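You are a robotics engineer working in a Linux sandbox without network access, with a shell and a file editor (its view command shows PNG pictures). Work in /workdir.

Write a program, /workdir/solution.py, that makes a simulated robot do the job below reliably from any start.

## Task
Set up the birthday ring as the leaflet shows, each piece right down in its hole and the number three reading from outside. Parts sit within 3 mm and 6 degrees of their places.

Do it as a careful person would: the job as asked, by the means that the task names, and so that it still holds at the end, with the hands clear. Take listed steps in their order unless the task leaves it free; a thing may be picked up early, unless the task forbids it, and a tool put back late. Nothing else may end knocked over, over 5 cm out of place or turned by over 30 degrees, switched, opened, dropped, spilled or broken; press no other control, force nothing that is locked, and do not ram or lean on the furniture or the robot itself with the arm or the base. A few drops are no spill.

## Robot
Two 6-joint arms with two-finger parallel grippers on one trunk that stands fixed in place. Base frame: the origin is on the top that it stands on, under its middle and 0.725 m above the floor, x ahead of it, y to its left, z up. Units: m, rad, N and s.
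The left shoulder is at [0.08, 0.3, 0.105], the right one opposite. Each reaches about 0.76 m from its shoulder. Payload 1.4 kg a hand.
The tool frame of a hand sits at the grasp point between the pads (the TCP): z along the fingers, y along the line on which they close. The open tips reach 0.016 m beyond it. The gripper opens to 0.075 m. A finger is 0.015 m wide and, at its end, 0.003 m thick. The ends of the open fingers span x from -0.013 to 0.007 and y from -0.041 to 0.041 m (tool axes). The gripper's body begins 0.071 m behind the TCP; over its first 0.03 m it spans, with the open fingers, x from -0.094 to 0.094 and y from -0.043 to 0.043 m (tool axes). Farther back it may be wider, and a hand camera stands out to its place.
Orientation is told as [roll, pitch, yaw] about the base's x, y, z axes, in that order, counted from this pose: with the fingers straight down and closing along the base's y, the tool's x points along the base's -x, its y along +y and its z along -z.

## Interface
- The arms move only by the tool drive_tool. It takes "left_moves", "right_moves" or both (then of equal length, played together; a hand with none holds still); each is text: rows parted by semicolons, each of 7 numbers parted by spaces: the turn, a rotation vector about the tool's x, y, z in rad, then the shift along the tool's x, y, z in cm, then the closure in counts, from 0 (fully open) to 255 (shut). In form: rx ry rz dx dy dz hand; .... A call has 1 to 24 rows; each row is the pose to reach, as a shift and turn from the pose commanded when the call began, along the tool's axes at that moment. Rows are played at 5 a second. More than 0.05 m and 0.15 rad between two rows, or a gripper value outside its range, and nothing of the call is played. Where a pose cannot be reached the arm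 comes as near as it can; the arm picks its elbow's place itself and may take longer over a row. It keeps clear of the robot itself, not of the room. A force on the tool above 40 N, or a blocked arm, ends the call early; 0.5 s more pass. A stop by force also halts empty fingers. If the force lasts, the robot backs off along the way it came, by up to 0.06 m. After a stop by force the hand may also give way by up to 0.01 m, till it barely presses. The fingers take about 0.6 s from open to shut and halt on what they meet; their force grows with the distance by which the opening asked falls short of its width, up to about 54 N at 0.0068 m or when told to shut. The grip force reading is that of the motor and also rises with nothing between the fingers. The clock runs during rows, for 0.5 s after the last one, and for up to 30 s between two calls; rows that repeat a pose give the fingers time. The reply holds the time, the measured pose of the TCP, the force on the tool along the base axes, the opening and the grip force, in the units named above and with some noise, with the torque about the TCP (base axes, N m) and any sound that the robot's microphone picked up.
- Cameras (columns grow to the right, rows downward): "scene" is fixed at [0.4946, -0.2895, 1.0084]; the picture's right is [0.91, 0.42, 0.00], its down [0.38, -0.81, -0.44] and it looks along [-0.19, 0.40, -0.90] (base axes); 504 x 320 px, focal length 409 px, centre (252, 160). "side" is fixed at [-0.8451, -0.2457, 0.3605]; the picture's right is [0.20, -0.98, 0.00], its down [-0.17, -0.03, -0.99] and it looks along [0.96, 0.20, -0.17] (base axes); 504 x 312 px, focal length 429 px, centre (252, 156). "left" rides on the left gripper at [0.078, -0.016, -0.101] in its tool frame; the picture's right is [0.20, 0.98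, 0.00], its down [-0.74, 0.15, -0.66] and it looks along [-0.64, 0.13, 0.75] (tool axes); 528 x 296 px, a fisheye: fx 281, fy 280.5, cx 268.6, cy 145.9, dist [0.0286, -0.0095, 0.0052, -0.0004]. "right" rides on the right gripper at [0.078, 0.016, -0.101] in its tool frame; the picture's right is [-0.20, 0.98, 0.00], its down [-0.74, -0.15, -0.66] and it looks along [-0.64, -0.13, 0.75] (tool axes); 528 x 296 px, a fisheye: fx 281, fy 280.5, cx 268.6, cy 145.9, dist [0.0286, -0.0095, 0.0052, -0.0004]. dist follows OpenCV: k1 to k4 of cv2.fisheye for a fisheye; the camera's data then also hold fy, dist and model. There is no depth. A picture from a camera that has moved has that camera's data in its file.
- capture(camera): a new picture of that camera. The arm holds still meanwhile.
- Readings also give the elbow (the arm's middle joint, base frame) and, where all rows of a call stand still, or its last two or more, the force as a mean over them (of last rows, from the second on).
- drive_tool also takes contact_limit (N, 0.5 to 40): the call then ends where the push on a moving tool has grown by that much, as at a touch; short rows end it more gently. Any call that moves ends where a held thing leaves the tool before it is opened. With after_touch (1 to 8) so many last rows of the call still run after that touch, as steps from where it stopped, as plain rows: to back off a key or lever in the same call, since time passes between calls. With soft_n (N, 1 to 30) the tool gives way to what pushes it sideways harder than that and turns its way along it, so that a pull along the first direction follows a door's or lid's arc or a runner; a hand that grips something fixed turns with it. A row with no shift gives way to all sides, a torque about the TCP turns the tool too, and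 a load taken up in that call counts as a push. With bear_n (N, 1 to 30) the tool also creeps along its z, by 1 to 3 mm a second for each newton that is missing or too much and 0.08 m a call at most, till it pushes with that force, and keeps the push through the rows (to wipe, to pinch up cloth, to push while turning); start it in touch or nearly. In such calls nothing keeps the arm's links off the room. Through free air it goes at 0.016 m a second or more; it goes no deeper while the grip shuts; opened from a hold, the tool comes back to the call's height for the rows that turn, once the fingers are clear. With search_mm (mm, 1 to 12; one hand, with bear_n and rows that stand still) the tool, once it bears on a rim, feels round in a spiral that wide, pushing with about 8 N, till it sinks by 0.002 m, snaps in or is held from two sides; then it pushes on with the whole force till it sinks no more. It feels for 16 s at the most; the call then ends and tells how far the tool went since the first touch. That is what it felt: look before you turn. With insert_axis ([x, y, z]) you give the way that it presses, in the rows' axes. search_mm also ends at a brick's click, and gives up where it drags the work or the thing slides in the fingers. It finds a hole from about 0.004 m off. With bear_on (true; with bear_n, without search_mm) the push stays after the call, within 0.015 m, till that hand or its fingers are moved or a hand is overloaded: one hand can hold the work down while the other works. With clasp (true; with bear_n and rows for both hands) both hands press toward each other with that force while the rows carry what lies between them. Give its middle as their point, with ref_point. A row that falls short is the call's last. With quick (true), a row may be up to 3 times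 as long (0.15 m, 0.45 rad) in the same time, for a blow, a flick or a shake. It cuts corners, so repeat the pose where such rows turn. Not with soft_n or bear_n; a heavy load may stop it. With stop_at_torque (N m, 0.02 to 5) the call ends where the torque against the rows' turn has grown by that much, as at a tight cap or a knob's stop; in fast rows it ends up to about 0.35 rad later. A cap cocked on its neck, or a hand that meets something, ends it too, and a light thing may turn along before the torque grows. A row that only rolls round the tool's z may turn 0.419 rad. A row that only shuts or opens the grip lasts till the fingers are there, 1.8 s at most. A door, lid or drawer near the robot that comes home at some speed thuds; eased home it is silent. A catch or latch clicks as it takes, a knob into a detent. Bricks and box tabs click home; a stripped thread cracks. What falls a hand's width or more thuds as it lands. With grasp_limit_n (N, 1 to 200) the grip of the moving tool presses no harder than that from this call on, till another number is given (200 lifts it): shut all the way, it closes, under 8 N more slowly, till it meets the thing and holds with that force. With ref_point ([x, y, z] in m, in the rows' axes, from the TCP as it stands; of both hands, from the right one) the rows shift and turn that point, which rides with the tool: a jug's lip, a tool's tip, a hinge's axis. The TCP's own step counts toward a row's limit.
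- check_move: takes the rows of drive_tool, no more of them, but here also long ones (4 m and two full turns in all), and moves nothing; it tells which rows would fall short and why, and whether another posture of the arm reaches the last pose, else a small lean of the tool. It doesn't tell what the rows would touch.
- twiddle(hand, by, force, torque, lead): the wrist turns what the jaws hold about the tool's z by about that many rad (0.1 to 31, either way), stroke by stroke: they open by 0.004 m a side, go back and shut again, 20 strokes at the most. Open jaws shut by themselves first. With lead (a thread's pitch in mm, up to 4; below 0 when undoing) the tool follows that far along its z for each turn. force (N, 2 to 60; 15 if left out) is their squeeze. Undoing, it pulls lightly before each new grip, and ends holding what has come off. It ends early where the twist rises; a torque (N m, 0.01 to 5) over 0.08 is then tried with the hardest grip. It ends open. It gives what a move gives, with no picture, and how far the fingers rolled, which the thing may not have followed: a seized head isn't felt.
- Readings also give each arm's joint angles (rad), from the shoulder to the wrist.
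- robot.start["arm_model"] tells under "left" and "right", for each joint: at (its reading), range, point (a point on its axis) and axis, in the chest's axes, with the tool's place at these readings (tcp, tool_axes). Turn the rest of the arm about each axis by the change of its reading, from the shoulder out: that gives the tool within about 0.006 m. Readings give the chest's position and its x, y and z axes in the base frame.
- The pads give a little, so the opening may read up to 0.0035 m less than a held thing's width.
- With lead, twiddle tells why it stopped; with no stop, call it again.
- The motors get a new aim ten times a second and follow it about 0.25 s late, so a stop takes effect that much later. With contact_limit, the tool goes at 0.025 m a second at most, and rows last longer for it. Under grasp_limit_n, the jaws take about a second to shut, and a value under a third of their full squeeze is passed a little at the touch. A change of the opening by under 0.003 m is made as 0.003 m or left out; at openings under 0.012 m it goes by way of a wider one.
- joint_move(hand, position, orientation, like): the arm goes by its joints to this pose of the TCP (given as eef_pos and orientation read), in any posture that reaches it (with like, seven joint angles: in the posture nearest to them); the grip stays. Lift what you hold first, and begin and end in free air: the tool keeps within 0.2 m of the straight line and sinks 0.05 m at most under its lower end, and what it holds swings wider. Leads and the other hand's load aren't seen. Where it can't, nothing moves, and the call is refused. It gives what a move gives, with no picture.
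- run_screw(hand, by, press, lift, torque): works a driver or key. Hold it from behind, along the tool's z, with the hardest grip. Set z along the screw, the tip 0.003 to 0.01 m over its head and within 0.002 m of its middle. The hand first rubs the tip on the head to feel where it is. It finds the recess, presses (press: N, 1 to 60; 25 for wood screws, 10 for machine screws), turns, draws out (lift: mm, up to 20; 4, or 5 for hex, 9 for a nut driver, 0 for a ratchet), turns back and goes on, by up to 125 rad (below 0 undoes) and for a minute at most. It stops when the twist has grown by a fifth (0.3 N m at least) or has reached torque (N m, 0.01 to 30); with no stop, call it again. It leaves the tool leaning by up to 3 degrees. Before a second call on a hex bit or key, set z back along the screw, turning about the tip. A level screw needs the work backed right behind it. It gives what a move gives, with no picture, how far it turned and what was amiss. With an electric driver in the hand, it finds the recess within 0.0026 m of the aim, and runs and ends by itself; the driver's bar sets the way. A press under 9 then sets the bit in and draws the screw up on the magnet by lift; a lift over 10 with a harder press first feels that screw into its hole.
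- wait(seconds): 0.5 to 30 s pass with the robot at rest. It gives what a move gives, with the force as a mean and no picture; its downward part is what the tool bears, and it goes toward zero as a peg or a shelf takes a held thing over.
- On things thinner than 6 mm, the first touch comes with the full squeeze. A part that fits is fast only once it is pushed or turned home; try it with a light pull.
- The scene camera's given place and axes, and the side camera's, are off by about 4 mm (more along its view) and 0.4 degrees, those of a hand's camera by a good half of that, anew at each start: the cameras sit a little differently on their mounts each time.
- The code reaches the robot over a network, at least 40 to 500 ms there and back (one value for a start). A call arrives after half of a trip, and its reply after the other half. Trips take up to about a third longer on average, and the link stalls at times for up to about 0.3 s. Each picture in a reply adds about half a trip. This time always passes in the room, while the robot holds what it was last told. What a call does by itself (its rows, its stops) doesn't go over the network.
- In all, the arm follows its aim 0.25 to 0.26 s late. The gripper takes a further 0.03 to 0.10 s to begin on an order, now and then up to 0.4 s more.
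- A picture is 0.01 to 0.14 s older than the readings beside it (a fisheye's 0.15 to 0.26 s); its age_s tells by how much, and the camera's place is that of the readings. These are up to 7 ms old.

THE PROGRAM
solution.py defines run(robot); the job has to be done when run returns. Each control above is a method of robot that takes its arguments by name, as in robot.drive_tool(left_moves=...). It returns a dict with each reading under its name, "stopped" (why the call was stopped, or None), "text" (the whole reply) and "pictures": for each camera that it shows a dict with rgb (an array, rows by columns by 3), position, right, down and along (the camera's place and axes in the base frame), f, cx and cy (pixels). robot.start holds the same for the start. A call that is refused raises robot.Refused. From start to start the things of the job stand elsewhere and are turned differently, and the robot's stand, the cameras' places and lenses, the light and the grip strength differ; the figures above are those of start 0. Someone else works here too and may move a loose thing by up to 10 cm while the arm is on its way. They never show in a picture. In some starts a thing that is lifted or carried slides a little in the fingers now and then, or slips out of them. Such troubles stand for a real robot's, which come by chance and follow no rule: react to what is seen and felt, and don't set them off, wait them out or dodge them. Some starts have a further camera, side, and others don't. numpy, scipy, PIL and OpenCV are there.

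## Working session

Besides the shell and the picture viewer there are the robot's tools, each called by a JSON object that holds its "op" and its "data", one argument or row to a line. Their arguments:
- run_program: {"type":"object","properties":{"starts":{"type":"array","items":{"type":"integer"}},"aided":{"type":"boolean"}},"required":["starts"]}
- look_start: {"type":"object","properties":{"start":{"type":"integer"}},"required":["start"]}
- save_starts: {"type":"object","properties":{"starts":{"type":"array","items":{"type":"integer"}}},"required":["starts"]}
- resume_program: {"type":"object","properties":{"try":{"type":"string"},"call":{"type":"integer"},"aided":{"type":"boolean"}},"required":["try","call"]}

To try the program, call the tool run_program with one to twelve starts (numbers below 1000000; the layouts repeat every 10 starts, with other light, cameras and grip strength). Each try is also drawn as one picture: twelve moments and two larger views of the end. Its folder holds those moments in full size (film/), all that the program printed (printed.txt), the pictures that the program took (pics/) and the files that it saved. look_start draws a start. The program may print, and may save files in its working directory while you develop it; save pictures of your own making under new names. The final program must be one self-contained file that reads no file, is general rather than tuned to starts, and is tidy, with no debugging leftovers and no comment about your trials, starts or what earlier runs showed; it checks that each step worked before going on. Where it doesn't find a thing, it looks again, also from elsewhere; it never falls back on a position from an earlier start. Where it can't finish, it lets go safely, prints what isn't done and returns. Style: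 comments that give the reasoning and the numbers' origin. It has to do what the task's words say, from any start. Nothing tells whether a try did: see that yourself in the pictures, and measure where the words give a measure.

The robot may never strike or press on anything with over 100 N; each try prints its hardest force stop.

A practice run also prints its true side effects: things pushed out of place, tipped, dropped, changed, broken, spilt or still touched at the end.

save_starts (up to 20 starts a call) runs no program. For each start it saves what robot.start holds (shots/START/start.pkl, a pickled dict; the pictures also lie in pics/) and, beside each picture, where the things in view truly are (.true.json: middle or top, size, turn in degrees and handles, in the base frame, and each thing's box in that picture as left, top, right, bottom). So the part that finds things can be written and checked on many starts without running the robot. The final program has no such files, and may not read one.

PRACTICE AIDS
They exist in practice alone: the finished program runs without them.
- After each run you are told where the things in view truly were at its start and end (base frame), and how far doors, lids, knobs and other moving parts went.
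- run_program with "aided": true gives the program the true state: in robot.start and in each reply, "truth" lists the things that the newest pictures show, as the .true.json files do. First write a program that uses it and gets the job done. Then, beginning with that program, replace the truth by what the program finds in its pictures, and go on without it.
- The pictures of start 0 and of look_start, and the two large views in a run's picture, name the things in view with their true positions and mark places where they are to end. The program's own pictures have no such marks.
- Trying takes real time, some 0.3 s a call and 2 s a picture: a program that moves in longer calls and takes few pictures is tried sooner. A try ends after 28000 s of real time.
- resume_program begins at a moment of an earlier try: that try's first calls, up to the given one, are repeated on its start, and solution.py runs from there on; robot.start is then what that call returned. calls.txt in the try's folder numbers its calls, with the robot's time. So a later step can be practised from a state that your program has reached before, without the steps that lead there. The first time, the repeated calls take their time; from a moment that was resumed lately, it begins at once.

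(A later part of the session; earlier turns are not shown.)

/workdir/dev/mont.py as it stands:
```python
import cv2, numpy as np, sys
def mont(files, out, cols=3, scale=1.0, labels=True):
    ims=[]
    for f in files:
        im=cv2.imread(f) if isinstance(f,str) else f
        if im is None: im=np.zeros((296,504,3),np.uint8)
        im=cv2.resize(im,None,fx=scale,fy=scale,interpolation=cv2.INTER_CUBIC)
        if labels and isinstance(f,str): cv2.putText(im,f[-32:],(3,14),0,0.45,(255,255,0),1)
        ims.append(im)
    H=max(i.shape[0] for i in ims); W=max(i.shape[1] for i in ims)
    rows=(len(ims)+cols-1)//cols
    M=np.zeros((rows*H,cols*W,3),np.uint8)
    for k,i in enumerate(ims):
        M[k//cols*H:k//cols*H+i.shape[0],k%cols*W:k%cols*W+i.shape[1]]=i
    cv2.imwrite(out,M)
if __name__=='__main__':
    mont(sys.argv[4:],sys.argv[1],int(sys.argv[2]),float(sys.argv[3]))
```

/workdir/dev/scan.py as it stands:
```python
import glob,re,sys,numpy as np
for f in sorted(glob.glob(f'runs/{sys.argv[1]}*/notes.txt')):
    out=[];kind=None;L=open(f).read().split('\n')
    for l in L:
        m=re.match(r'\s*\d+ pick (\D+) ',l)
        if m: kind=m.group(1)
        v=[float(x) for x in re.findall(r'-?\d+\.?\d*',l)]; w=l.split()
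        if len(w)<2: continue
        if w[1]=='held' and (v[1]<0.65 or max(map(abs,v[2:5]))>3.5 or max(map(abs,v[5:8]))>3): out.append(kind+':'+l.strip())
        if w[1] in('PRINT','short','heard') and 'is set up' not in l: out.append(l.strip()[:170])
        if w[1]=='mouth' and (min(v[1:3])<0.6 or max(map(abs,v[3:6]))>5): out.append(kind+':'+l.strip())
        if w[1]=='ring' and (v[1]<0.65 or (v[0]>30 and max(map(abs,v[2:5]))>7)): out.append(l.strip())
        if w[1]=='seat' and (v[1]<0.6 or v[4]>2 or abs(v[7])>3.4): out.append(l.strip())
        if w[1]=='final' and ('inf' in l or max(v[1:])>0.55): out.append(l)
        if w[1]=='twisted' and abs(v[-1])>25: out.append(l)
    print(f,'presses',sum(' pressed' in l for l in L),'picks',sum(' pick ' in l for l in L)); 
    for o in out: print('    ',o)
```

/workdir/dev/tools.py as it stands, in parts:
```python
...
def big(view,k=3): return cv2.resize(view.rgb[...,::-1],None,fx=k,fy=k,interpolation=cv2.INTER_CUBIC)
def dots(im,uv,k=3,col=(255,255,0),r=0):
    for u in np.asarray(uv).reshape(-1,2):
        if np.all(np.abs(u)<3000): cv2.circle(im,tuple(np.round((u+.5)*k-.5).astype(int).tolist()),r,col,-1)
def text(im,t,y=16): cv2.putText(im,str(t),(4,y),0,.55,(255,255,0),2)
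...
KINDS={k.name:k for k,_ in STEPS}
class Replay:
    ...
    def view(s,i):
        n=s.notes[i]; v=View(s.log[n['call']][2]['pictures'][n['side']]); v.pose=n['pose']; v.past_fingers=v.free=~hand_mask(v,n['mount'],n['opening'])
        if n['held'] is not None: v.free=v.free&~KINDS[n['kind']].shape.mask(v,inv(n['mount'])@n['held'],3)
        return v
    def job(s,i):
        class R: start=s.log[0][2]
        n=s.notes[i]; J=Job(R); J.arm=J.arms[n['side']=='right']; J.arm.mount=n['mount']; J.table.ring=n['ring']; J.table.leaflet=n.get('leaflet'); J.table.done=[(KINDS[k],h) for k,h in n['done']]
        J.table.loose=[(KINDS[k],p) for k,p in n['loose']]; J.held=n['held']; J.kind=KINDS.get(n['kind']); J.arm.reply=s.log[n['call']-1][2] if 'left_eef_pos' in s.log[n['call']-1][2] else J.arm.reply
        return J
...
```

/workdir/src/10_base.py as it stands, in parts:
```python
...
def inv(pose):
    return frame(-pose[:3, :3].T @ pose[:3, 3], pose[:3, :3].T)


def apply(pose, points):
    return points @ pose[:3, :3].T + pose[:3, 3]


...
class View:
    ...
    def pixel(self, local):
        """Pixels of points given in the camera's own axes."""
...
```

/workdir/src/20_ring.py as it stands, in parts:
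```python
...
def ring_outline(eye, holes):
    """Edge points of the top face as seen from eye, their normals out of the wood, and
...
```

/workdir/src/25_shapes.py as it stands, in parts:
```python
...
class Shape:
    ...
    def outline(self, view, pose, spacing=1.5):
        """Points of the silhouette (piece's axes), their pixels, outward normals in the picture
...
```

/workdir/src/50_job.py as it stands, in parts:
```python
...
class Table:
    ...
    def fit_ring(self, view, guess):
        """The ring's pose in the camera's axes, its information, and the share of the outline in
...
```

{"op": "run_program", "data": {
  "starts": [40,41,42,43,44,45,46,47,48,49,54,56]
}}

```text
start 40: the program ran to its end; ended at 558 s after 391 calls; force stops 0; side effects: none; picture: runs/018_start40/film.png
truly, at the start (base frame, m): birthday ring middle [0.311, 0.101, 0.01], turned -128.0 degrees; candle holder middle [0.48, 0.353, 0.02], turned -45.0 degrees; red birthday candle middle [0.46, 0.22, 0.051], turned -45.0 degrees; candle holder middle [0.442, 0.315, 0.02], turned -45.0 degrees; yellow birthday candle middle [0.537, 0.296, 0.051], turned -45.0 degrees; candle holder middle [0.404, 0.276, 0.02], turned -45.0 degrees; blue birthday candle middle [0.499, 0.258, 0.051], turned -45.0 degrees; wooden number three middle [0.103, -0.084, 0.043], turned -136.0 degrees; wooden fir tree middle [0.143, -0.044, 0.04], turned -136.0 degrees; wooden toadstool middle [0.066, -0.12, 0.037], turned -136.0 degrees; candle tray middle [0.47, 0.286, 0.009], turned -135.0 degrees; birthday ring leaflet middle [0.505, -0.162, 0.133], turned -133.0 degrees; figure tray middle [0.104, -0.082, 0.009], turned -136.0 degrees
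truly, at the end (base frame, m): birthday ring middle [0.312, 0.102, 0.01], turned -129.0 degrees; candle holder middle [0.325, 0.187, 0.02], turned -83.0 degrees; red birthday candle middle [0.233, 0.071, 0.056], turned -135.0 degrees; candle holder middle [0.379, 0.049, 0.02], turned -149.0 degrees; yellow birthday candle middle [0.379, 0.049, 0.056], turned -91.0 degrees; candle holder middle [0.233, 0.072, 0.02], turned -103.0 degrees; blue birthday candle middle [0.325, 0.187, 0.056], turned -63.0 degrees; wooden number three middle [0.244, 0.154, 0.043], turned -129.0 degrees; wooden fir tree middle [0.299, 0.018, 0.04], turned -70.0 degrees; wooden toadstool middle [0.391, 0.133, 0.037], turned -64.0 degrees; birthday ring leaflet middle [0.505, -0.162, 0.133], turned -133.0 degrees; candle tray middle [0.473, 0.287, 0.009], turned -135.0 degrees; figure tray middle [0.104, -0.084, 0.009], turned -136.0 degrees
   31 Trouble: the candle holder is no longer where it was
  558 The birthday ring is set up.

start 41: the program ran to its end; ended at 590 s after 354 calls; force stops 0; side effects: none; picture: runs/018_start41/film.png
truly, at the start (base frame, m): birthday ring middle [0.308, 0.127, 0.01], turned -140.0 degrees; candle holder middle [0.515, 0.388, 0.02], turned -45.0 degrees; red birthday candle middle [0.496, 0.255, 0.051], turned -45.0 degrees; candle holder middle [0.477, 0.35, 0.02], turned -45.0 degrees; yellow birthday candle middle [0.572, 0.332, 0.051], turned -45.0 degrees; candle holder middle [0.439, 0.312, 0.02], turned -45.0 degrees; blue birthday candle middle [0.534, 0.293, 0.051], turned -45.0 degrees; wooden number three middle [0.137, -0.047, 0.043], turned -135.0 degrees; wooden fir tree middle [0.176, -0.008, 0.04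], turned -135.0 degrees; wooden toadstool middle [0.1, -0.084, 0.037], turned -135.0 degrees; candle tray middle [0.506, 0.322, 0.009], turned -135.0 degrees; birthday ring leaflet middle [0.487, -0.151, 0.133], turned -133.0 degrees; figure tray middle [0.138, -0.046, 0.009], turned -135.0 degrees
truly, at the end (base frame, m): birthday ring middle [0.307, 0.126, 0.01], turned -140.0 degrees; candle holder middle [0.363, 0.061, 0.02], turned -96.0 degrees; red birthday candle middle [0.223, 0.11, 0.056], turned -127.0 degrees; candle holder middle [0.223, 0.11, 0.02], turned -94.0 degrees; yellow birthday candle middle [0.363, 0.061, 0.056], turned -97.0 degrees; candle holder middle [0.336, 0.206, 0.02], turned -63.0 degrees; blue birthday candle middle [0.336, 0.207, 0.056], turned -63.0 degrees; wooden number three middle [0.251, 0.19, 0.043], turned -141.0 degrees; wooden fir tree middle [0.279, 0.046, 0.04], turned -63.0 degrees; wooden toadstool middle [0.391, 0.141, 0.037], turned -67.0 degrees; birthday ring leaflet middle [0.487, -0.151, 0.133], turned -133.0 degrees; candle tray middle [0.51, 0.323, 0.009], turned -135.0 degrees
  590 The birthday ring is set up.

start 42: the program ran to its end; ended at 531 s after 371 calls; force stops 0; side effects: none; picture: runs/018_start42/film.png
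truly, at the start (base frame, m): birthday ring middle [0.257, 0.083, 0.01], turned -135.0 degrees; candle holder middle [0.461, 0.359, 0.02], turned -31.0 degrees; red birthday candle middle [0.474, 0.225, 0.051], turned -31.0 degrees; candle holder middle [0.433, 0.313, 0.02], turned -31.0 degrees; yellow birthday candle middle [0.529, 0.318, 0.051], turned -31.0 degrees; candle holder middle [0.405, 0.266, 0.02], turned -31.0 degrees; blue birthday candle middle [0.502, 0.272, 0.051], turned -31.0 degrees; wooden number three middle [0.108, -0.087, 0.043], turned -134.0 degrees; wooden fir tree middle [0.147, -0.047, 0.04], turned -134.0 degrees; wooden toadstool middle [0.071, -0.125, 0.037], turned -134.0 degrees; candle tray middle [0.467, 0.292, 0.009], turned -121.0 degrees; figure tray middle [0.109, -0.086, 0.009], turned -134.0 degrees; birthday ring leaflet middle [0.57, -0.084, 0.133], turned -130.0 degrees
truly, at the end (base frame, m): birthday ring middle [0.259, 0.083, 0.01], turned -135.0 degrees; candle holder middle [0.28, 0.165, 0.02], turned -84.0 degrees; red birthday candle middle [0.177, 0.061, 0.056], turned -143.0 degrees; candle holder middle [0.319, 0.023, 0.02], turned -97.0 degrees; yellow birthday candle middle [0.32, 0.023, 0.056], turned -97.0 degrees; candle holder middle [0.177, 0.06, 0.02], turned -63.0 degrees; blue birthday candle middle [0.28, 0.165, 0.056], turned -57.0 degrees; wooden number three middle [0.197, 0.141, 0.043], turned -135.0 degrees; wooden fir tree middle [0.237, 0.0, 0.04], turned -78.0 degrees; wooden toadstool middle [0.341, 0.105, 0.037], turned -70.0 degrees; figure tray middle [0.109, -0.088, 0.009], turned -134.0 degrees; candle tray middle [0.471, 0.293, 0.009], turned -120.0 degrees; birthday ring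 leaflet middle [0.57, -0.084, 0.133], turned -130.0 degrees
  531 The birthday ring is set up.

start 43: the program ran to its end; ended at 517 s after 349 calls; force stops 0; side effects: none; picture: runs/018_start43/film.png
truly, at the start (base frame, m): birthday ring middle [0.287, 0.081, 0.01], turned -133.0 degrees; candle holder middle [0.482, 0.351, 0.02], turned -51.0 degrees; red birthday candle middle [0.448, 0.221, 0.051], turned -51.0 degrees; candle holder middle [0.44, 0.317, 0.02], turned -51.0 degrees; yellow birthday candle middle [0.533, 0.288, 0.051], turned -51.0 degrees; candle holder middle [0.398, 0.283, 0.02], turned -51.0 degrees; blue birthday candle middle [0.491, 0.254, 0.051], turned -51.0 degrees; wooden number three middle [0.11, -0.083, 0.043], turned -128.0 degrees; wooden fir tree middle [0.144, -0.039, 0.04], turned -128.0 degrees; wooden toadstool middle [0.078, -0.124, 0.037], turned -128.0 degrees; candle tray middle [0.465, 0.286, 0.009], turned -141.0 degrees; figure tray middle [0.111, -0.081, 0.009], turned -128.0 degrees; birthday ring leaflet middle [0.56, -0.089, 0.133], turned -132.0 degrees
truly, at the end (base frame, m): birthday ring middle [0.286, 0.082, 0.01], turned -132.0 degrees; candle holder middle [0.349, 0.025, 0.02], turned -98.0 degrees; red birthday candle middle [0.205, 0.056, 0.056], turned -135.0 degrees; candle holder middle [0.205, 0.056, 0.02], turned -106.0 degrees; yellow birthday candle middle [0.35, 0.025, 0.056], turned -93.0 degrees; candle holder middle [0.304, 0.165, 0.02], turned -88.0 degrees; blue birthday candle middle [0.304, 0.166, 0.056], turned -74.0 degrees; wooden number three middle [0.222, 0.138, 0.043], turned -132.0 degrees; wooden fir tree middle [0.268, -0.001,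 0.04], turned -68.0 degrees; wooden toadstool middle [0.367, 0.108, 0.037], turned -73.0 degrees; figure tray middle [0.111, -0.085, 0.009], turned -128.0 degrees; candle tray middle [0.471, 0.287, 0.009], turned -141.0 degrees; birthday ring leaflet middle [0.56, -0.089, 0.133], turned -132.0 degrees
  517 The birthday ring is set up.

start 44: the program ran to its end; ended at 645 s after 432 calls; force stops 1, the hardest at 52 N; side effects: none; picture: runs/018_start44/film.png
truly, at the start (base frame, m): birthday ring middle [0.276, -0.212, 0.01], turned -90.0 degrees; candle holder middle [0.23, 0.15, 0.02], turned 1.0 degrees; red birthday candle middle [0.313, 0.044, 0.051], turned 1.0 degrees; candle holder middle [0.232, 0.096, 0.02], turned 1.0 degrees; yellow birthday candle middle [0.31, 0.152, 0.051], turned 1.0 degrees; candle holder middle [0.233, 0.042, 0.02], turned 1.0 degrees; blue birthday candle middle [0.311, 0.098, 0.051], turned 1.0 degrees; wooden number three middle [0.289, -0.443, 0.043], turned -87.0 degrees; wooden fir tree middle [0.286, -0.387, 0.04], turned -87.0 degrees; wooden toadstool middle [0.292, -0.495, 0.037], turned -87.0 degrees; figure tray middle [0.289, -0.441, 0.009], turned -87.0 degrees; birthday ring leaflet middle [0.607, -0.171, 0.133], turned -91.0 degrees; candle tray middle [0.272, 0.097, 0.009], turned -89.0 degrees
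truly, at the end (base frame, m): birthday ring middle [0.276, -0.211, 0.01], turned -89.0 degrees; candle holder middle [0.232, -0.138, 0.02], turned -27.0 degrees; red birthday candle middle [0.234, -0.286, 0.056], turned -96.0 degrees; candle holder middle [0.361, -0.21, 0.02], turned -48.0 degrees; yellow birthday candle middle [0.361, -0.21, 0.056], turned -44.0 degrees; candle holder middle [0.234, -0.286, 0.02], turned -78.0 degrees; blue birthday candle middle [0.232, -0.138, 0.056], turned -8.0 degrees; wooden number three middle [0.191, -0.214, 0.043], turned -90.0 degrees; wooden fir tree middle [0.319, -0.284, 0.04], turned -9.0 degrees; wooden toadstool middle [0.317, -0.137, 0.037], turned -16.0 degrees; figure tray middle [0.293, -0.442, 0.009], turned -87.0 degrees; candle tray middle [0.273, 0.102, 0.009], turned -88.0 degrees; birthday ring leaflet middle [0.607, -0.171, 0.133], turned -91.0 degrees
  146 Trouble: the candle holder is no longer where it was
  589 Trouble: the arm was stopped: stopped in row 8 (right hand): the force on the tool passed its limit at 52 N (the readings are from after the stop); the commanded pose is now the measured one
  645 The birthday ring is set up.

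start 45: the simulator could not run this start; take another

start 46: the program ran to its end; ended at 613 s after 410 calls; force stops 0; side effects: none; picture: runs/018_start46/film.png
truly, at the start (base frame, m): birthday ring middle [0.293, 0.098, 0.01], turned -140.0 degrees; candle holder middle [0.464, 0.347, 0.02], turned -36.0 degrees; red birthday candle middle [0.466, 0.212, 0.051], turned -36.0 degrees; candle holder middle [0.432, 0.303, 0.02], turned -36.0 degrees; yellow birthday candle middle [0.529, 0.3, 0.051], turned -36.0 degrees; candle holder middle [0.401, 0.259, 0.02], turned -36.0 degrees; blue birthday candle middle [0.498, 0.256, 0.051], turned -36.0 degrees; wooden number three middle [0.099, -0.089, 0.043], turned -138.0 degrees; wooden fir tree middle [0.14, -0.051, 0.04], turned -138.0 degrees; wooden toadstool middle [0.06, -0.124, 0.037], turned -138.0 degrees; candle tray middle [0.465, 0.279, 0.009], turned -126.0 degrees; figure tray middle [0.1, -0.087, 0.009], turned -138.0 degrees; birthday ring leaflet middle [0.563, -0.09, 0.133], turned -131.0 degrees
truly, at the end (base frame, m): birthday ring middle [0.293, 0.099, 0.01], turned -139.0 degrees; candle holder middle [0.321, 0.179, 0.02], turned -83.0 degrees; red birthday candle middle [0.21, 0.083, 0.056], turned -135.0 degrees; candle holder middle [0.349, 0.034, 0.02], turned -104.0 degrees; yellow birthday candle middle [0.349, 0.035, 0.056], turned -88.0 degrees; candle holder middle [0.209, 0.083, 0.02], turned -104.0 degrees; blue birthday candle middle [0.321, 0.179, 0.056], turned -55.0 degrees; wooden number three middle [0.236, 0.162, 0.043], turned -139.0 degrees; wooden fir tree middle [0.265, 0.018, 0.04], turned -74.0 degrees; wooden toadstool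 middle [0.376, 0.115, 0.037], turned -58.0 degrees; figure tray middle [0.103, -0.089, 0.009], turned -139.0 degrees; candle tray middle [0.468, 0.281, 0.009], turned -125.0 degrees; birthday ring leaflet middle [0.563, -0.09, 0.133], turned -131.0 degrees
  613 The birthday ring is set up.

start 47: the program ran to its end; ended at 630 s after 398 calls; force stops 0; side effects: none; picture: runs/018_start47/film.png
truly, at the start (base frame, m): birthday ring middle [0.332, 0.14, 0.01], turned -140.0 degrees; candle holder middle [0.523, 0.4, 0.02], turned -47.0 degrees; red birthday candle middle [0.498, 0.268, 0.051], turned -47.0 degrees; candle holder middle [0.483, 0.363, 0.02], turned -47.0 degrees; yellow birthday candle middle [0.577, 0.341, 0.051], turned -47.0 degrees; candle holder middle [0.444, 0.326, 0.02], turned -47.0 degrees; blue birthday candle middle [0.538, 0.304, 0.051], turned -47.0 degrees; wooden number three middle [0.122, -0.074, 0.043], turned -144.0 degrees; wooden fir tree middle [0.167, -0.041, 0.04], turned -144.0 degrees; wooden toadstool middle [0.08, -0.104, 0.037], turned -144.0 degrees; birthday ring leaflet middle [0.508, -0.179, 0.133], turned -137.0 degrees; candle tray middle [0.511, 0.334, 0.009], turned -137.0 degrees; figure tray middle [0.124, -0.073, 0.009], turned -144.0 degrees
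truly, at the end (base frame, m): birthday ring middle [0.333, 0.139, 0.01], turned -140.0 degrees; candle holder middle [0.361, 0.219, 0.02], turned -80.0 degrees; red birthday candle middle [0.249, 0.124, 0.056], turned -123.0 degrees; candle holder middle [0.387, 0.073, 0.02], turned -95.0 degrees; yellow birthday candle middle [0.387, 0.073, 0.056], turned -96.0 degrees; candle holder middle [0.249, 0.124, 0.02], turned -93.0 degrees; blue birthday candle middle [0.362, 0.219, 0.056], turned -61.0 degrees; wooden number three middle [0.276, 0.202, 0.043], turned -141.0 degrees; wooden fir tree middle [0.303, 0.059, 0.04], turned -56.0 degrees; wooden toadstool middle [0.416, 0.154, 0.037], turned -69.0 degrees; birthday ring leaflet middle [0.508, -0.179, 0.133], turned -137.0 degrees; candle tray middle [0.516, 0.332, 0.009], turned -136.0 degrees; figure tray middle [0.123, -0.074, 0.009], turned -144.0 degrees
  629 The birthday ring is set up.

start 48: the program ran to its end; ended at 932 s after 463 calls; force stops 0; side effects: none; picture: runs/018_start48/film.png
truly, at the start (base frame, m): birthday ring middle [0.3, 0.118, 0.01], turned -138.0 degrees; candle holder middle [0.471, 0.36, 0.02], turned -37.0 degrees; red birthday candle middle [0.471, 0.226, 0.051], turned -37.0 degrees; candle holder middle [0.439, 0.317, 0.02], turned -37.0 degrees; yellow birthday candle middle [0.535, 0.312, 0.051], turned -37.0 degrees; candle holder middle [0.407, 0.274, 0.02], turned -37.0 degrees; blue birthday candle middle [0.503, 0.269, 0.051], turned -37.0 degrees; wooden number three middle [0.114, -0.083, 0.043], turned -136.0 degrees; wooden fir tree middle [0.155, -0.044, 0.04], turned -136.0 degrees; wooden toadstool middle [0.077, -0.119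, 0.037], turned -136.0 degrees; candle tray middle [0.471, 0.293, 0.009], turned -127.0 degrees; birthday ring leaflet middle [0.495, -0.188, 0.133], turned -134.0 degrees; figure tray middle [0.116, -0.082, 0.009], turned -136.0 degrees
truly, at the end (base frame, m): birthday ring middle [0.3, 0.119, 0.01], turned -138.0 degrees; candle holder middle [0.327, 0.2, 0.02], turned -74.0 degrees; red birthday candle middle [0.471, 0.226, 0.051], turned -37.0 degrees; candle holder middle [0.218, 0.101, 0.02], turned -96.0 degrees; yellow birthday candle middle [0.535, 0.312, 0.051], turned -37.0 degrees; candle holder middle [0.357, 0.056, 0.02], turned -71.0 degrees; blue birthday candle middle [0.503, 0.269, 0.051], turned -37.0 degrees; wooden number three middle [0.193, 0.176, 0.015], turned -30.0 degrees; wooden fir tree middle [0.274, 0.038, 0.04], turned -62.0 degrees; wooden toadstool middle [0.384, 0.137, 0.037], turned -67.0 degrees; birthday ring leaflet middle [0.495, -0.188, 0.133], turned -134.0 degrees; candle tray middle [0.471, 0.293, 0.009], turned -127.0 degrees; figure tray middle [0.116, -0.084, 0.009], turned -136.0 degrees
truly, parts that move: brown carton left bottom flap turns from 90 (shut) to 0 (open) degrees: 0 at the start, 0 to 0 on the way, 0 at the end
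  561 Trouble: the number three is not in its hole
  625 Trouble: no number three is to be seen
  699 Trouble: no number three is to be seen
  773 Trouble: no number three is to be seen
  847 Trouble: no number three is to be seen
  921 Trouble: no number three is to be seen
  921 Giving up: 6 attempts have failed
  932 Not done (hole 0 is the front one): number three in hole 0, red candle in hole 1, yellow candle in hole 3, blue candle in hole 5

start 49: the simulator could not run this start; take another

start 54: the program ran to its end; ended at 262 s after 137 calls; force stops 0; side effects: none; picture: runs/018_start54/film.png
truly, at the start (base frame, m): birthday ring middle [0.276, -0.212, 0.01], turned -90.0 degrees; candle holder middle [0.23, 0.15, 0.02], turned 1.0 degrees; red birthday candle middle [0.313, 0.044, 0.051], turned 1.0 degrees; candle holder middle [0.232, 0.096, 0.02], turned 1.0 degrees; yellow birthday candle middle [0.31, 0.152, 0.051], turned 1.0 degrees; candle holder middle [0.233, 0.042, 0.02], turned 1.0 degrees; blue birthday candle middle [0.311, 0.098, 0.051], turned 1.0 degrees; wooden number three middle [0.289, -0.443, 0.043], turned -87.0 degrees; wooden fir tree middle [0.286, -0.387, 0.04], turned -87.0 degrees; wooden toadstool middle [0.292, -0.495, 0.037], turned -87.0 degrees; figure tray middle [0.289, -0.441, 0.009], turned -87.0 degrees; birthday ring leaflet middle [0.607, -0.171, 0.133], turned -91.0 degrees; candle tray middle [0.272, 0.097, 0.009], turned -89.0 degrees
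truly, at the end (base frame, m): birthday ring middle [0.275, -0.212, 0.01], turned -90.0 degrees; candle holder middle [0.279, -0.214, 0.013], turned -71.0 degrees; red birthday candle middle [0.313, 0.044, 0.051], turned 1.0 degrees; candle holder middle [0.285, 0.137, 0.02], turned 4.0 degrees; yellow birthday candle middle [0.31, 0.152, 0.051], turned 1.0 degrees; candle holder middle [0.233, -0.285, 0.02], turned -88.0 degrees; blue birthday candle middle [0.312, 0.098, 0.051], turned 1.0 degrees; wooden number three middle [0.289, -0.443, 0.043], turned -87.0 degrees; wooden fir tree middle [0.286, -0.387, 0.04], turned -87.0 degrees; wooden toadstool middle [0.292, -0.495, 0.037], turned -87.0 degrees; figure tray middle [0.289, -0.441, 0.009], turned -87.0 degrees; candle tray middle [0.272, 0.097, 0.009], turned -89.0 degrees; birthday ring leaflet middle [0.607, -0.171, 0.133], turned -91.0 degrees
  111 Trouble: the candle holder is no longer where it was
  133 Trouble: the candle holder is no longer where it was
  158 Trouble: the candle holder is not in its hole
  168 Trouble: the candle holder is no longer where it was
  215 Trouble: something holds the hand back
  238 Trouble: something holds the hand back
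  238 Giving up: 6 attempts have failed
  262 Not done (hole 0 is the front one): candle holder in hole 1, candle holder in hole 3, candle holder in hole 5, fir tree in hole 2, toadstool in hole 4, number three in hole 0, red candle in hole 1, yellow candle in hole 3, blue candle in hole 5

start 56: the program ran to its end; ended at 675 s after 395 calls; force stops 0; side effects: none; picture: runs/018_start56/film.png
truly, at the start (base frame, m): birthday ring middle [0.293, 0.098, 0.01], turned -140.0 degrees; candle holder middle [0.464, 0.347, 0.02], turned -36.0 degrees; red birthday candle middle [0.466, 0.212, 0.051], turned -36.0 degrees; candle holder middle [0.432, 0.303, 0.02], turned -36.0 degrees; yellow birthday candle middle [0.529, 0.3, 0.051], turned -36.0 degrees; candle holder middle [0.401, 0.259, 0.02], turned -36.0 degrees; blue birthday candle middle [0.498, 0.256, 0.051], turned -36.0 degrees; wooden number three middle [0.099, -0.089, 0.043], turned -138.0 degrees; wooden fir tree middle [0.14, -0.051, 0.04], turned -138.0 degrees; wooden toadstool middle [0.06, -0.124, 0.037], turned -138.0 degrees; candle tray middle [0.465, 0.279, 0.009], turned -126.0 degrees; figure tray middle [0.1, -0.087, 0.009], turned -138.0 degrees; birthday ring leaflet middle [0.563, -0.09, 0.133], turned -131.0 degrees
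truly, at the end (base frame, m): birthday ring middle [0.294, 0.099, 0.01], turned -140.0 degrees; candle holder middle [0.323, 0.179, 0.02], turned -76.0 degrees; red birthday candle middle [0.211, 0.084, 0.056], turned -139.0 degrees; candle holder middle [0.349, 0.034, 0.02], turned -91.0 degrees; yellow birthday candle middle [0.349, 0.034, 0.056], turned -94.0 degrees; candle holder middle [0.21, 0.083, 0.02], turned -109.0 degrees; blue birthday candle middle [0.323, 0.179, 0.056], turned -59.0 degrees; wooden number three middle [0.237, 0.163, 0.043], turned -141.0 degrees; wooden fir tree middle [0.265, 0.019, 0.04], turned -74.0 degrees; wooden toadstool middle [0.377, 0.114, 0.037], turned -58.0 degrees; figure tray middle [0.101, -0.089, 0.009], turned -138.0 degrees; candle tray middle [0.468, 0.28, 0.009], turned -125.0 degrees; birthday ring leaflet middle [0.563, -0.09, 0.133], turned -131.0 degrees
  674 The birthday ring is set up.
```

```bash
cd /workdir; python3 dev/scan.py 018 | cut -c1-200; echo; grep -v " alt " runs/018_start48/notes.txt | awk '$1>300 && $1<565' | grep -v "pic \|steer" | cut -c1-130 | head -90
```

```text
runs/018_start40/notes.txt presses 10 picks 31
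     31 PRINT Trouble: the candle holder is no longer where it was
     toadstool:299 held 0.82 [3.8 0.4 0.1] [ 0.9 -2.4  0.1] 34.7
       553 final [np.float64(0.0), np.float64(0.0), np.float64(0.11), np.float64(0.0), np.float64(0.07), np.float64(0.0)]
runs/018_start41/notes.txt presses 9 picks 30
       583 final [np.float64(0.0), np.float64(0.0), np.float64(0.06), np.float64(0.0), np.float64(0.0), np.float64(0.0)]
runs/018_start42/notes.txt presses 9 picks 30
       525 final [np.float64(0.26), np.float64(0.0), np.float64(0.07), np.float64(0.0), np.float64(0.03), np.float64(0.0)]
runs/018_start43/notes.txt presses 9 picks 29
       511 final [np.float64(0.05), np.float64(0.0), np.float64(0.02), np.float64(0.0), np.float64(0.0), np.float64(0.0)]
runs/018_start44/notes.txt presses 11 picks 34
     146 PRINT Trouble: the candle holder is no longer where it was
     366 seat number three 1.0 [-0.8 -0.2  0.6] [-0.1  1.  25.5]
     370 seat number three 0.95 [-0.   0.1 -1.1] [-0.1  0.7 24.9]
     589 PRINT Trouble: the arm was stopped: stopped in row 8 (right hand): the force on the tool passed its limit at 52 N (the readings are from after the stop); the commande
       638 final [np.float64(0.08), np.float64(0.0), np.float64(0.15), np.float64(0.0), np.float64(0.03), np.float64(0.0)]
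runs/018_start46/notes.txt presses 11 picks 32
     537 seat yellow candle 0.97 [-0.2  0.2  2.1] [ 0.2 -0.   0. ]
     blue candle:570 held 1.0 [ 4.3 -0.3  1. ] [-0.6 -0.8 -0. ] 10.9
       607 final [np.float64(0.0), np.float64(0.0), np.float64(0.13), np.float64(0.0), np.float64(0.07), np.float64(0.0)]
runs/018_start47/notes.txt presses 11 picks 29
     number three:365 held 0.76 [ 8.2 -0.  -0.9] [ 0.4 -7.9 -1.1] 9.6
       624 final [np.float64(0.17), np.float64(0.0), np.float64(0.03), np.float64(0.0), np.float64(0.0), np.float64(0.0)]
runs/018_start48/notes.txt presses 10 picks 21
     543 seat number three 0.14 [ 0.1 -2.1 14.6] [  0.2  -1.1 -76.1]
     549 seat number three 0.15 [0.1 0.2 1.3] [-0.2 -0.1 -3.5]
     554 seat number three 0.13 [ 0.2  0.2 -3.7] [ 0.9  0.2 -7.4]
     561 seat number three 0.16 [-0.3  0.5 -4.1] [ 2.1  0.8 13.6]
     561 PRINT Trouble: the number three is not in its hole
     625 PRINT Trouble: no number three is to be seen
     699 PRINT Trouble: no number three is to be seen
     773 PRINT Trouble: no number three is to be seen
     847 PRINT Trouble: no number three is to be seen
     921 PRINT Trouble: no number three is to be seen
     921 PRINT Giving up: 6 attempts have failed
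     932 PRINT Not done (hole 0 is the front one): number three in hole 0, red candle in hole 1, yellow candle in hole 3, blue candle in hole 5
runs/018_start54/notes.txt presses 1 picks 6
        86  twisted [ -6.3  -0.4 -12.6] [-1.  -1.4 34.2]
     94 seat candle holder 0.31 [-0.1  0.  11.5] [-2.   0.9  0. ]
     97 seat candle holder 0.37 [ 0.3  0.7 10.8] [-1.5  0.3  0. ]
     104 seat candle holder 0.67 [1.9 1.7 6.9] [0.1 4.4 0. ]
     111 PRINT Trouble: the candle holder is no longer where it was
     119 seat candle holder 0.34 [ 0.6  0.7 10.6] [-1.9  0.7 -0. ]
     127 seat candle holder 0.65 [1.9 1.7 6.5] [-0.7  4.2  0. ]
     133 PRINT Trouble: the candle holder is no longer where it was
     142 seat candle holder 0.28 [0.5 1.  3.5] [-2.   0.1 -0. ]
     158 seat candle holder 0.35 [ 0.7  1.1 11.1] [-0.7  1.4  0. ]
     158 PRINT Trouble: the candle holder is not in its hole
     168 PRINT Trouble: the candle holder is no longer where it was
     215 PRINT Trouble: something holds the hand back
     candle holder:224 held 0.86 [-17.8  -0.3  12.2] [-1.8 29.8  0.8] 14.7
     238 PRINT Trouble: something holds the hand back
     238 PRINT Giving up: 6 attempts have failed
     262 PRINT Not done (hole 0 is the front one): candle holder in hole 1, candle holder in hole 3, candle holder in hole 5, fir tree in hole 2, toadstool in hole 4, number t
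runs/018_start56/notes.txt presses 9 picks 31
       668 final [np.float64(0.0), np.float64(0.0), np.float64(0.29), np.float64(0.0), np.float64(0.09), np.float64(0.0)]

  301  twisted [ 0.7 -0.4 -3.3] [ 1.8 -0.9  7.3]
  304  twisted [ 0.5  0.1 -8.8] [-4.8  4.1 -1.6]
  307  twisted [ -0.6  -0.9 -13.5] [-4.   3.3 12.9]
  314 seat fir tree 0.94 [0.1 0.  0.5] [-0.1 -0.7  0. ]
  318 plan 0.0 [-10.  15.]
  322 pick toadstool 0.816 [  97.  -122.3   12.3] [  7.5  -2.3 -37.7] [0.3 0.7 0.5]
  327 pick toadstool 0.8741 [  97.2 -121.6   11.6] [ -6.5   0.9 -22.3] [-0.2  0.3 -0.2]
  331 pick toadstool 0.9259 [  97.4 -121.3   13. ] [1.8 1.9 3.4] [-0.3  0.2 -0.2]
  338 pick toadstool 0.9255 [  95.1 -121.7   13. ] [1.  1.  0.5] [-0.3 -0.2  0.2]
  350 ring 0.86 [ 2.8 -0.9 -1.3] [ 0.  -0.8 -0.1]
  350 held 0.89 [ 2.4  0.3 -0.3] [ 0.6 -2.3 -0. ] 34.4
  350 place plan 0.0 [0.  0.1]
  358 held 0.91 [ 0.2  0.2 -0.2] [ 0.3 -0.   0. ] 34.4
  358 mouth 0.82 1.0 [0.8 1.2 0.3] foot [-1.  -0.6 17.8]
  362 mouth 0.8 1.0 [0.2 0.1 0.3] foot [0.4 0.7 3.9]
  369  pressed [ 2.6  0.2 -0.8]
  372  twisted [ 1.7  0.2 -4.9] [ 1.2 -2.3  0. ]
  376  twisted [ 1.4  0.4 -8.1] [-7.3  2.7 -2.2]
  379  twisted [  0.4   0.2 -14.8] [ 3.5 -2.  10.4]
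  385 seat toadstool 0.92 [-0.2  0.4 -0.2] [ 0.6  0.1 -0. ]
  390 plan 6.1 [-58.4  15. ]
  395 pick number three 0.9624 [137.5 -86.4  10.3] [  3.1  -2.7 -55.3] [-0.4  0.4 -0.3]
  400 pick number three 0.9329 [135.2 -86.6  10.4] [ -3.8   1.  -20.2] [ 0.   0.4 -0.6]
  404 pick number three 0.9227 [135.2 -85.8  11.1] [-0.4  1.4  0.4] [-0.2  0.1  0.1]
  419 ring 0.84 [1.4 0.9 0.1] [ 0.3 -0.4 -0.3]
  419 held 0.79 [ 1.6 -0.7  0.7] [-0.9  0.   0.2] 9.6
  419 place plan 4.7589 [-108.8 -179.8]
  432 held 0.88 [ 0.1  0.1 -0.2] [0.1 0.3 0.1] 9.6
  432 mouth 0.84 1.0 [-1.2 -1.8 -0.2] foot [ 2.8  1.9 18.6]
  438 mouth 0.86 1.0 [-0.2 -0.1  0.2] foot [0.9 0.3 3.9]
  440  pressed [ 1.9  0.6 -1.2]
  443  twisted [-0.   0.4 -1.8] [0.1 1.2 8.4]
  446  twisted [ 0.4  1.9 -3.2] [-1.3 -1.9 21.2]
  456 held 0.9 [ 0.1  0.1 -0.1] [ 0.1  0.4 -0. ] 9.6
  456 mouth 0.86 1.0 [-0.7 -0.4  0.2] foot [-1.5 -0.4 17.8]
  462 mouth 0.85 1.0 [0.5 0.  0.1] foot [1.5 0.9 4. ]
  467  pressed [ 1.8  1.8 -0.9]
  470  twisted [ 1.   0.6 -2.4] [-1.9 -0.5 10.1]
  473  twisted [ 1.2  2.  -3.5] [-1.  -2.2 21. ]
  483 held 0.88 [ 0.1  0.1 -0.2] [ 0.1  0.2 -0. ] 9.6
  483 mouth 0.89 1.0 [-0.2 -0.1 -0.2] foot [ 0.9  0.4 17.2]
  490 mouth 0.85 1.0 [1.  0.3 0. ] foot [3.2 2.1 4.5]
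  501  pressed [ 2.6  2.1 -0.3]
  504  twisted [ 1.7  1.7 -1.1] [-0.2  1.  10.8]
  507  twisted [ 1.5  2.5 -3.3] [-0.6 -0.8 19.7]
  517 held 0.9 [-0.1 -0.  -0.1] [-0.   0.3  0.1] 9.6
  517 mouth 0.85 1.0 [-0.8  0.  -0.2] foot [-0.7  2.2 17.6]
  523 mouth 0.87 1.0 [ 0.  -0.4  0.2] foot [1.8 2.  5.2]
  527  pressed [ 2.2  2.7 -1.2]
  531  twisted [ 1.   1.2 -2.2] [ 0.1 -2.3 14.6]
  534  twisted [ 0.5  2.3 -4.2] [-0.8 -1.1 22.9]
  537  twisted [-22.    1.5 -14.4] [-5.2 -2.6 16.7]
  543 seat number three 0.14 [ 0.1 -2.1 14.6] [  0.2  -1.1 -76.1]
  549 ring 0.75 [ 2.6 -2.4 -0.4] [-0.1 -0.5  0.1]
  549 seat number three 0.15 [0.1 0.2 1.3] [-0.2 -0.1 -3.5]
  554 ring 0.76 [-0.3  0.2  0.8] [-0.  -0.  -0.1]
  554 seat number three 0.13 [ 0.2  0.2 -3.7] [ 0.9  0.2 -7.4]
  561 ring 0.68 [-0.4  0.  -0.3] [ 0.2 -0.   0.2]
  561 seat number three 0.16 [-0.3  0.5 -4.1] [ 2.1  0.8 13.6]
  561 PRINT Trouble: the number three is not in its hole
```

```bash
cd /workdir && grep -v " alt " runs/018_start54/notes.txt | cut -c1-130 | head -90
```

```text
    0 cwd /workdir/runs/018_start54
    5 pic 0 view_ring call 3
    5 ring 0.9 [-2.8  8.8  0.2] [ 0.7  0.8 -0.7]
   11 pic 1 view_ring call 5
   11 ring 0.85 [-1.   1.   0.2] [0.4 0.4 0.2]
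   18 pic 2 view_ring call 7
   18 ring 0.92 [-0.3  0.5 -0.4] [ 0.  -0.  -0.1]
   24 pic 3 view_ring call 9
   24 ring 0.88 [0.1 0.  0.5] [0.1 0.  0.1]
   28 pic 4 find call 12
   37 pic 5 find call 16
   37 plan 0.2 [ 0. 15.]
   41 pic 6 take_hold call 18
   41 pick candle holder 0.8571 [238.7  47.3   7.5] [  7.1   2.9 -42.3] [-0.1  0.6 -0.4]
   46 pic 7 take_hold call 22
   46 pick candle holder 0.8598 [238.5  47.    7.6] [ -7.1  -0.7 -20.3] [ 0.  -0.   0.1]
   49 pic 8 take_hold call 25
   49 pick candle holder 0.8686 [237.4  46.9   7.4] [-0.4 -0.3 -1.6] [-0.1 -0.3 -0.1]
   62 pic 9 view_ring call 31
   62 ring 0.87 [-0.1 -0.3  0.1] [-0.1 -0.   0.1]
   62 held 0.73 [ 0.4 -0.2  1. ] [-0.3 -0.2 -0. ] 15.1
   62 place plan 0.1619 [-20.  179.8]
   69 pic 10 hover call 35
   69 held 0.73 [ 0.1 -0.1 -0.2] [-0.4  0.1  0. ] 15.1
   69 mouth 0.88 1.0 [-0.5  1.3 -0.8] foot [ 1.6  0.5 19.1]
   74 pic 11 hover call 38
   74 mouth 0.87 1.0 [ 0.1  0.1 -0.2] foot [0.1 0.1 4.6]
   75 steer 1 [-0.3  0.4  0.6]
   77  pressed [ 3.5  0.7 -0.8]
   80  twisted [ 0.1 -0.5 -2.7] [ 2.8  0.3 12.9]
   83  twisted [-8.9 -1.3 -6.4] [ 1.8 -2.2 15. ]
   86  twisted [ -6.3  -0.4 -12.6] [-1.  -1.4 34.2]
   94 pic 12 place call 48
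   94 seat candle holder 0.31 [-0.1  0.  11.5] [-2.   0.9  0. ]
   97 pic 13 view_ring call 50
   97 ring 0.78 [ 0.4 -1.9  1.4] [-0.2 -0.2 -0.1]
   97 seat candle holder 0.37 [ 0.3  0.7 10.8] [-1.5  0.3  0. ]
  104 pic 14 view_ring call 53
  104 ring 0.84 [ 1.  -1.  -0.8] [-0.1  0.  -0.1]
  104 seat candle holder 0.67 [1.9 1.7 6.9] [0.1 4.4 0. ]
  111 pic 15 take_hold call 55
  111 PRINT Trouble: the candle holder is no longer where it was
  119 pic 16 view_ring call 61
  119 ring 0.78 [ 0.1 -0.1  0.2] [-0.1 -0.1 -0.1]
  119 seat candle holder 0.34 [ 0.6  0.7 10.6] [-1.9  0.7 -0. ]
  127 pic 17 view_ring call 64
  127 ring 0.85 [ 0.6  0.4 -0.2] [-0.1 -0.  -0.1]
  127 seat candle holder 0.65 [1.9 1.7 6.5] [-0.7  4.2  0. ]
  133 pic 18 take_hold call 66
  133 PRINT Trouble: the candle holder is no longer where it was
  142 pic 19 view_ring call 72
  142 ring 0.78 [0.  0.1 0.4] [-0.  -0.1 -0.1]
  142 seat candle holder 0.28 [0.5 1.  3.5] [-2.   0.1 -0. ]
  150 pic 20 view_ring call 75
  150 ring 0.84 [-0.   0.1 -0.2] [-0.1 -0.  -0.1]
  158 pic 21 view_ring call 78
  158 ring 0.8 [0.1 0.2 0.6] [0.  0.  0.1]
  158 seat candle holder 0.35 [ 0.7  1.1 11.1] [-0.7  1.4  0. ]
  158 PRINT Trouble: the candle holder is not in its hole
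  164 pic 22 find call 81
  164 plan 0.2 [ 0. 15.]
  168 pic 23 take_hold call 83
  168 PRINT Trouble: the candle holder is no longer where it was
  176 pic 24 find call 89
  176 plan 0.9 [ 0. 20.]
  181 pic 25 take_hold call 91
  181 pick candle holder 0.9103 [234.2 154.3  11.6] [  0.8   0.5 -41.3] [-0.2  0.1 -0.2]
  186 pic 26 take_hold call 95
  186 pick candle holder 0.8519 [234.7 154.1  12.2] [ -2.6   0.8 -18.4] [ 0.   1.2 -0. ]
  189 pic 27 take_hold call 98
  189 pick candle holder 0.9056 [235.6 154.1  13. ] [-0.2  0.7  0.8] [ 0.  -0.   0.1]
  201 pic 28 view_ring call 104
  201 ring 0.85 [0.  0.  0.2] [-0.1 -0.   0. ]
  201 held 0.83 [ 0.3 -0.5  0.3] [-1.1 -0.8  0. ] 14.9
  201 place plan 0.3644 [ -30.  -179.9]
  209 pic 29 hover call 108
  209 held 0.81 [ 0.2 -0.2  0. ] [-0.7 -0.3 -0. ] 14.9
  209 mouth 0.78 1.0 [-1.1  1.1 -0.4] foot [ 1.5  0.8 20.4]
  214 pic 30 hover call 111
  214 mouth 0.76 1.0 [-0.6 -1.  -4. ] foot [-0.7  1.1  6. ]
  215 PRINT Trouble: something holds the hand back
  224 pic 31 view_ring call 118
  224 ring 0.82 [ 1.2 -0.3  5.1] [-0.1  0.1 -0.1]
  224 held 0.86 [-17.8  -0.3  12.2] [-1.8 29.8  0.8] 14.7
  224 place plan 66.2915 [ -30.  -179.9]
  232 pic 32 hover call 122
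  232 held 0.7 [ 1.8 -0.1 -0.2] [-0.1 -0.5 -0. ] 14.7
  232 mouth 0.72 1.0 [-1.4  0.7  0.5] foot [ 1.2  0.7 17.1]
  237 pic 33 hover call 125
  237 mouth 0.76 1.0 [ 2.2 -0.2 -2.2] foot [-5.6 -1.3  8.7]
```

```bash
cd /workdir && grep -n "pic " runs/018_start48/notes.txt | awk '$2>415 && $2<550' | tr '\n' ';'; cat > dev/ov.py <<'E'
exec(open('dev/tools.py').read())
def note(*a): pass
def overlay(R,i,k=3,hole=None,crop=True):
    n=R.notes[i]; v=R.view(i); J=R.job(i); im=big(v,k)
    ring,_,sh=J.table.fit_ring(v,J.table.ring)
    pts,_,_=ring_outline(inv(ring)[:3,3],range(6)); dots(im,v.pixel(apply(ring,pts)),k,(0,255,0),1)
    if n['held'] is not None:
        kind=KINDS[n['kind']]; nxt=R.notes[i+1]['held'] if R.notes[i+1]['held'] is not None else n['held']
        dots(im,kind.shape.outline(v,inv(n['mount'])@nxt,3)[1],k,(255,255,0),1)
    if crop: im=im[20*k:240*k,180*k:355*k].copy()
    text(im,f"{i} {n['tag']}"); return im
if __name__=='__main__':
    ims=[]
    for a in sys.argv[1:]:
        run,idx=a.split(':'); R=Replay(run)
        ims+=[overlay(R,int(i)) for i in idx.split(',')]
    mont(ims,'v/a.png',3)
E
python3 dev/ov.py 018_start54:10,11,12 018_start54:15,29,30
```

```text
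168:  419 pic 54 view_ring call 244;173:  432 pic 55 hover call 249;177:  438 pic 56 hover call 252;183:  456 pic 57 hover call 262;187:  462 pic 58 hover call 265;193:  483 pic 59 hover call 277;197:  490 pic 60 hover call 280;203:  517 pic 61 hover call 298;207:  523 pic 62 hover call 301;214:  543 pic 63 place call 312;216:  549 pic 64 view_ring call 314;
```

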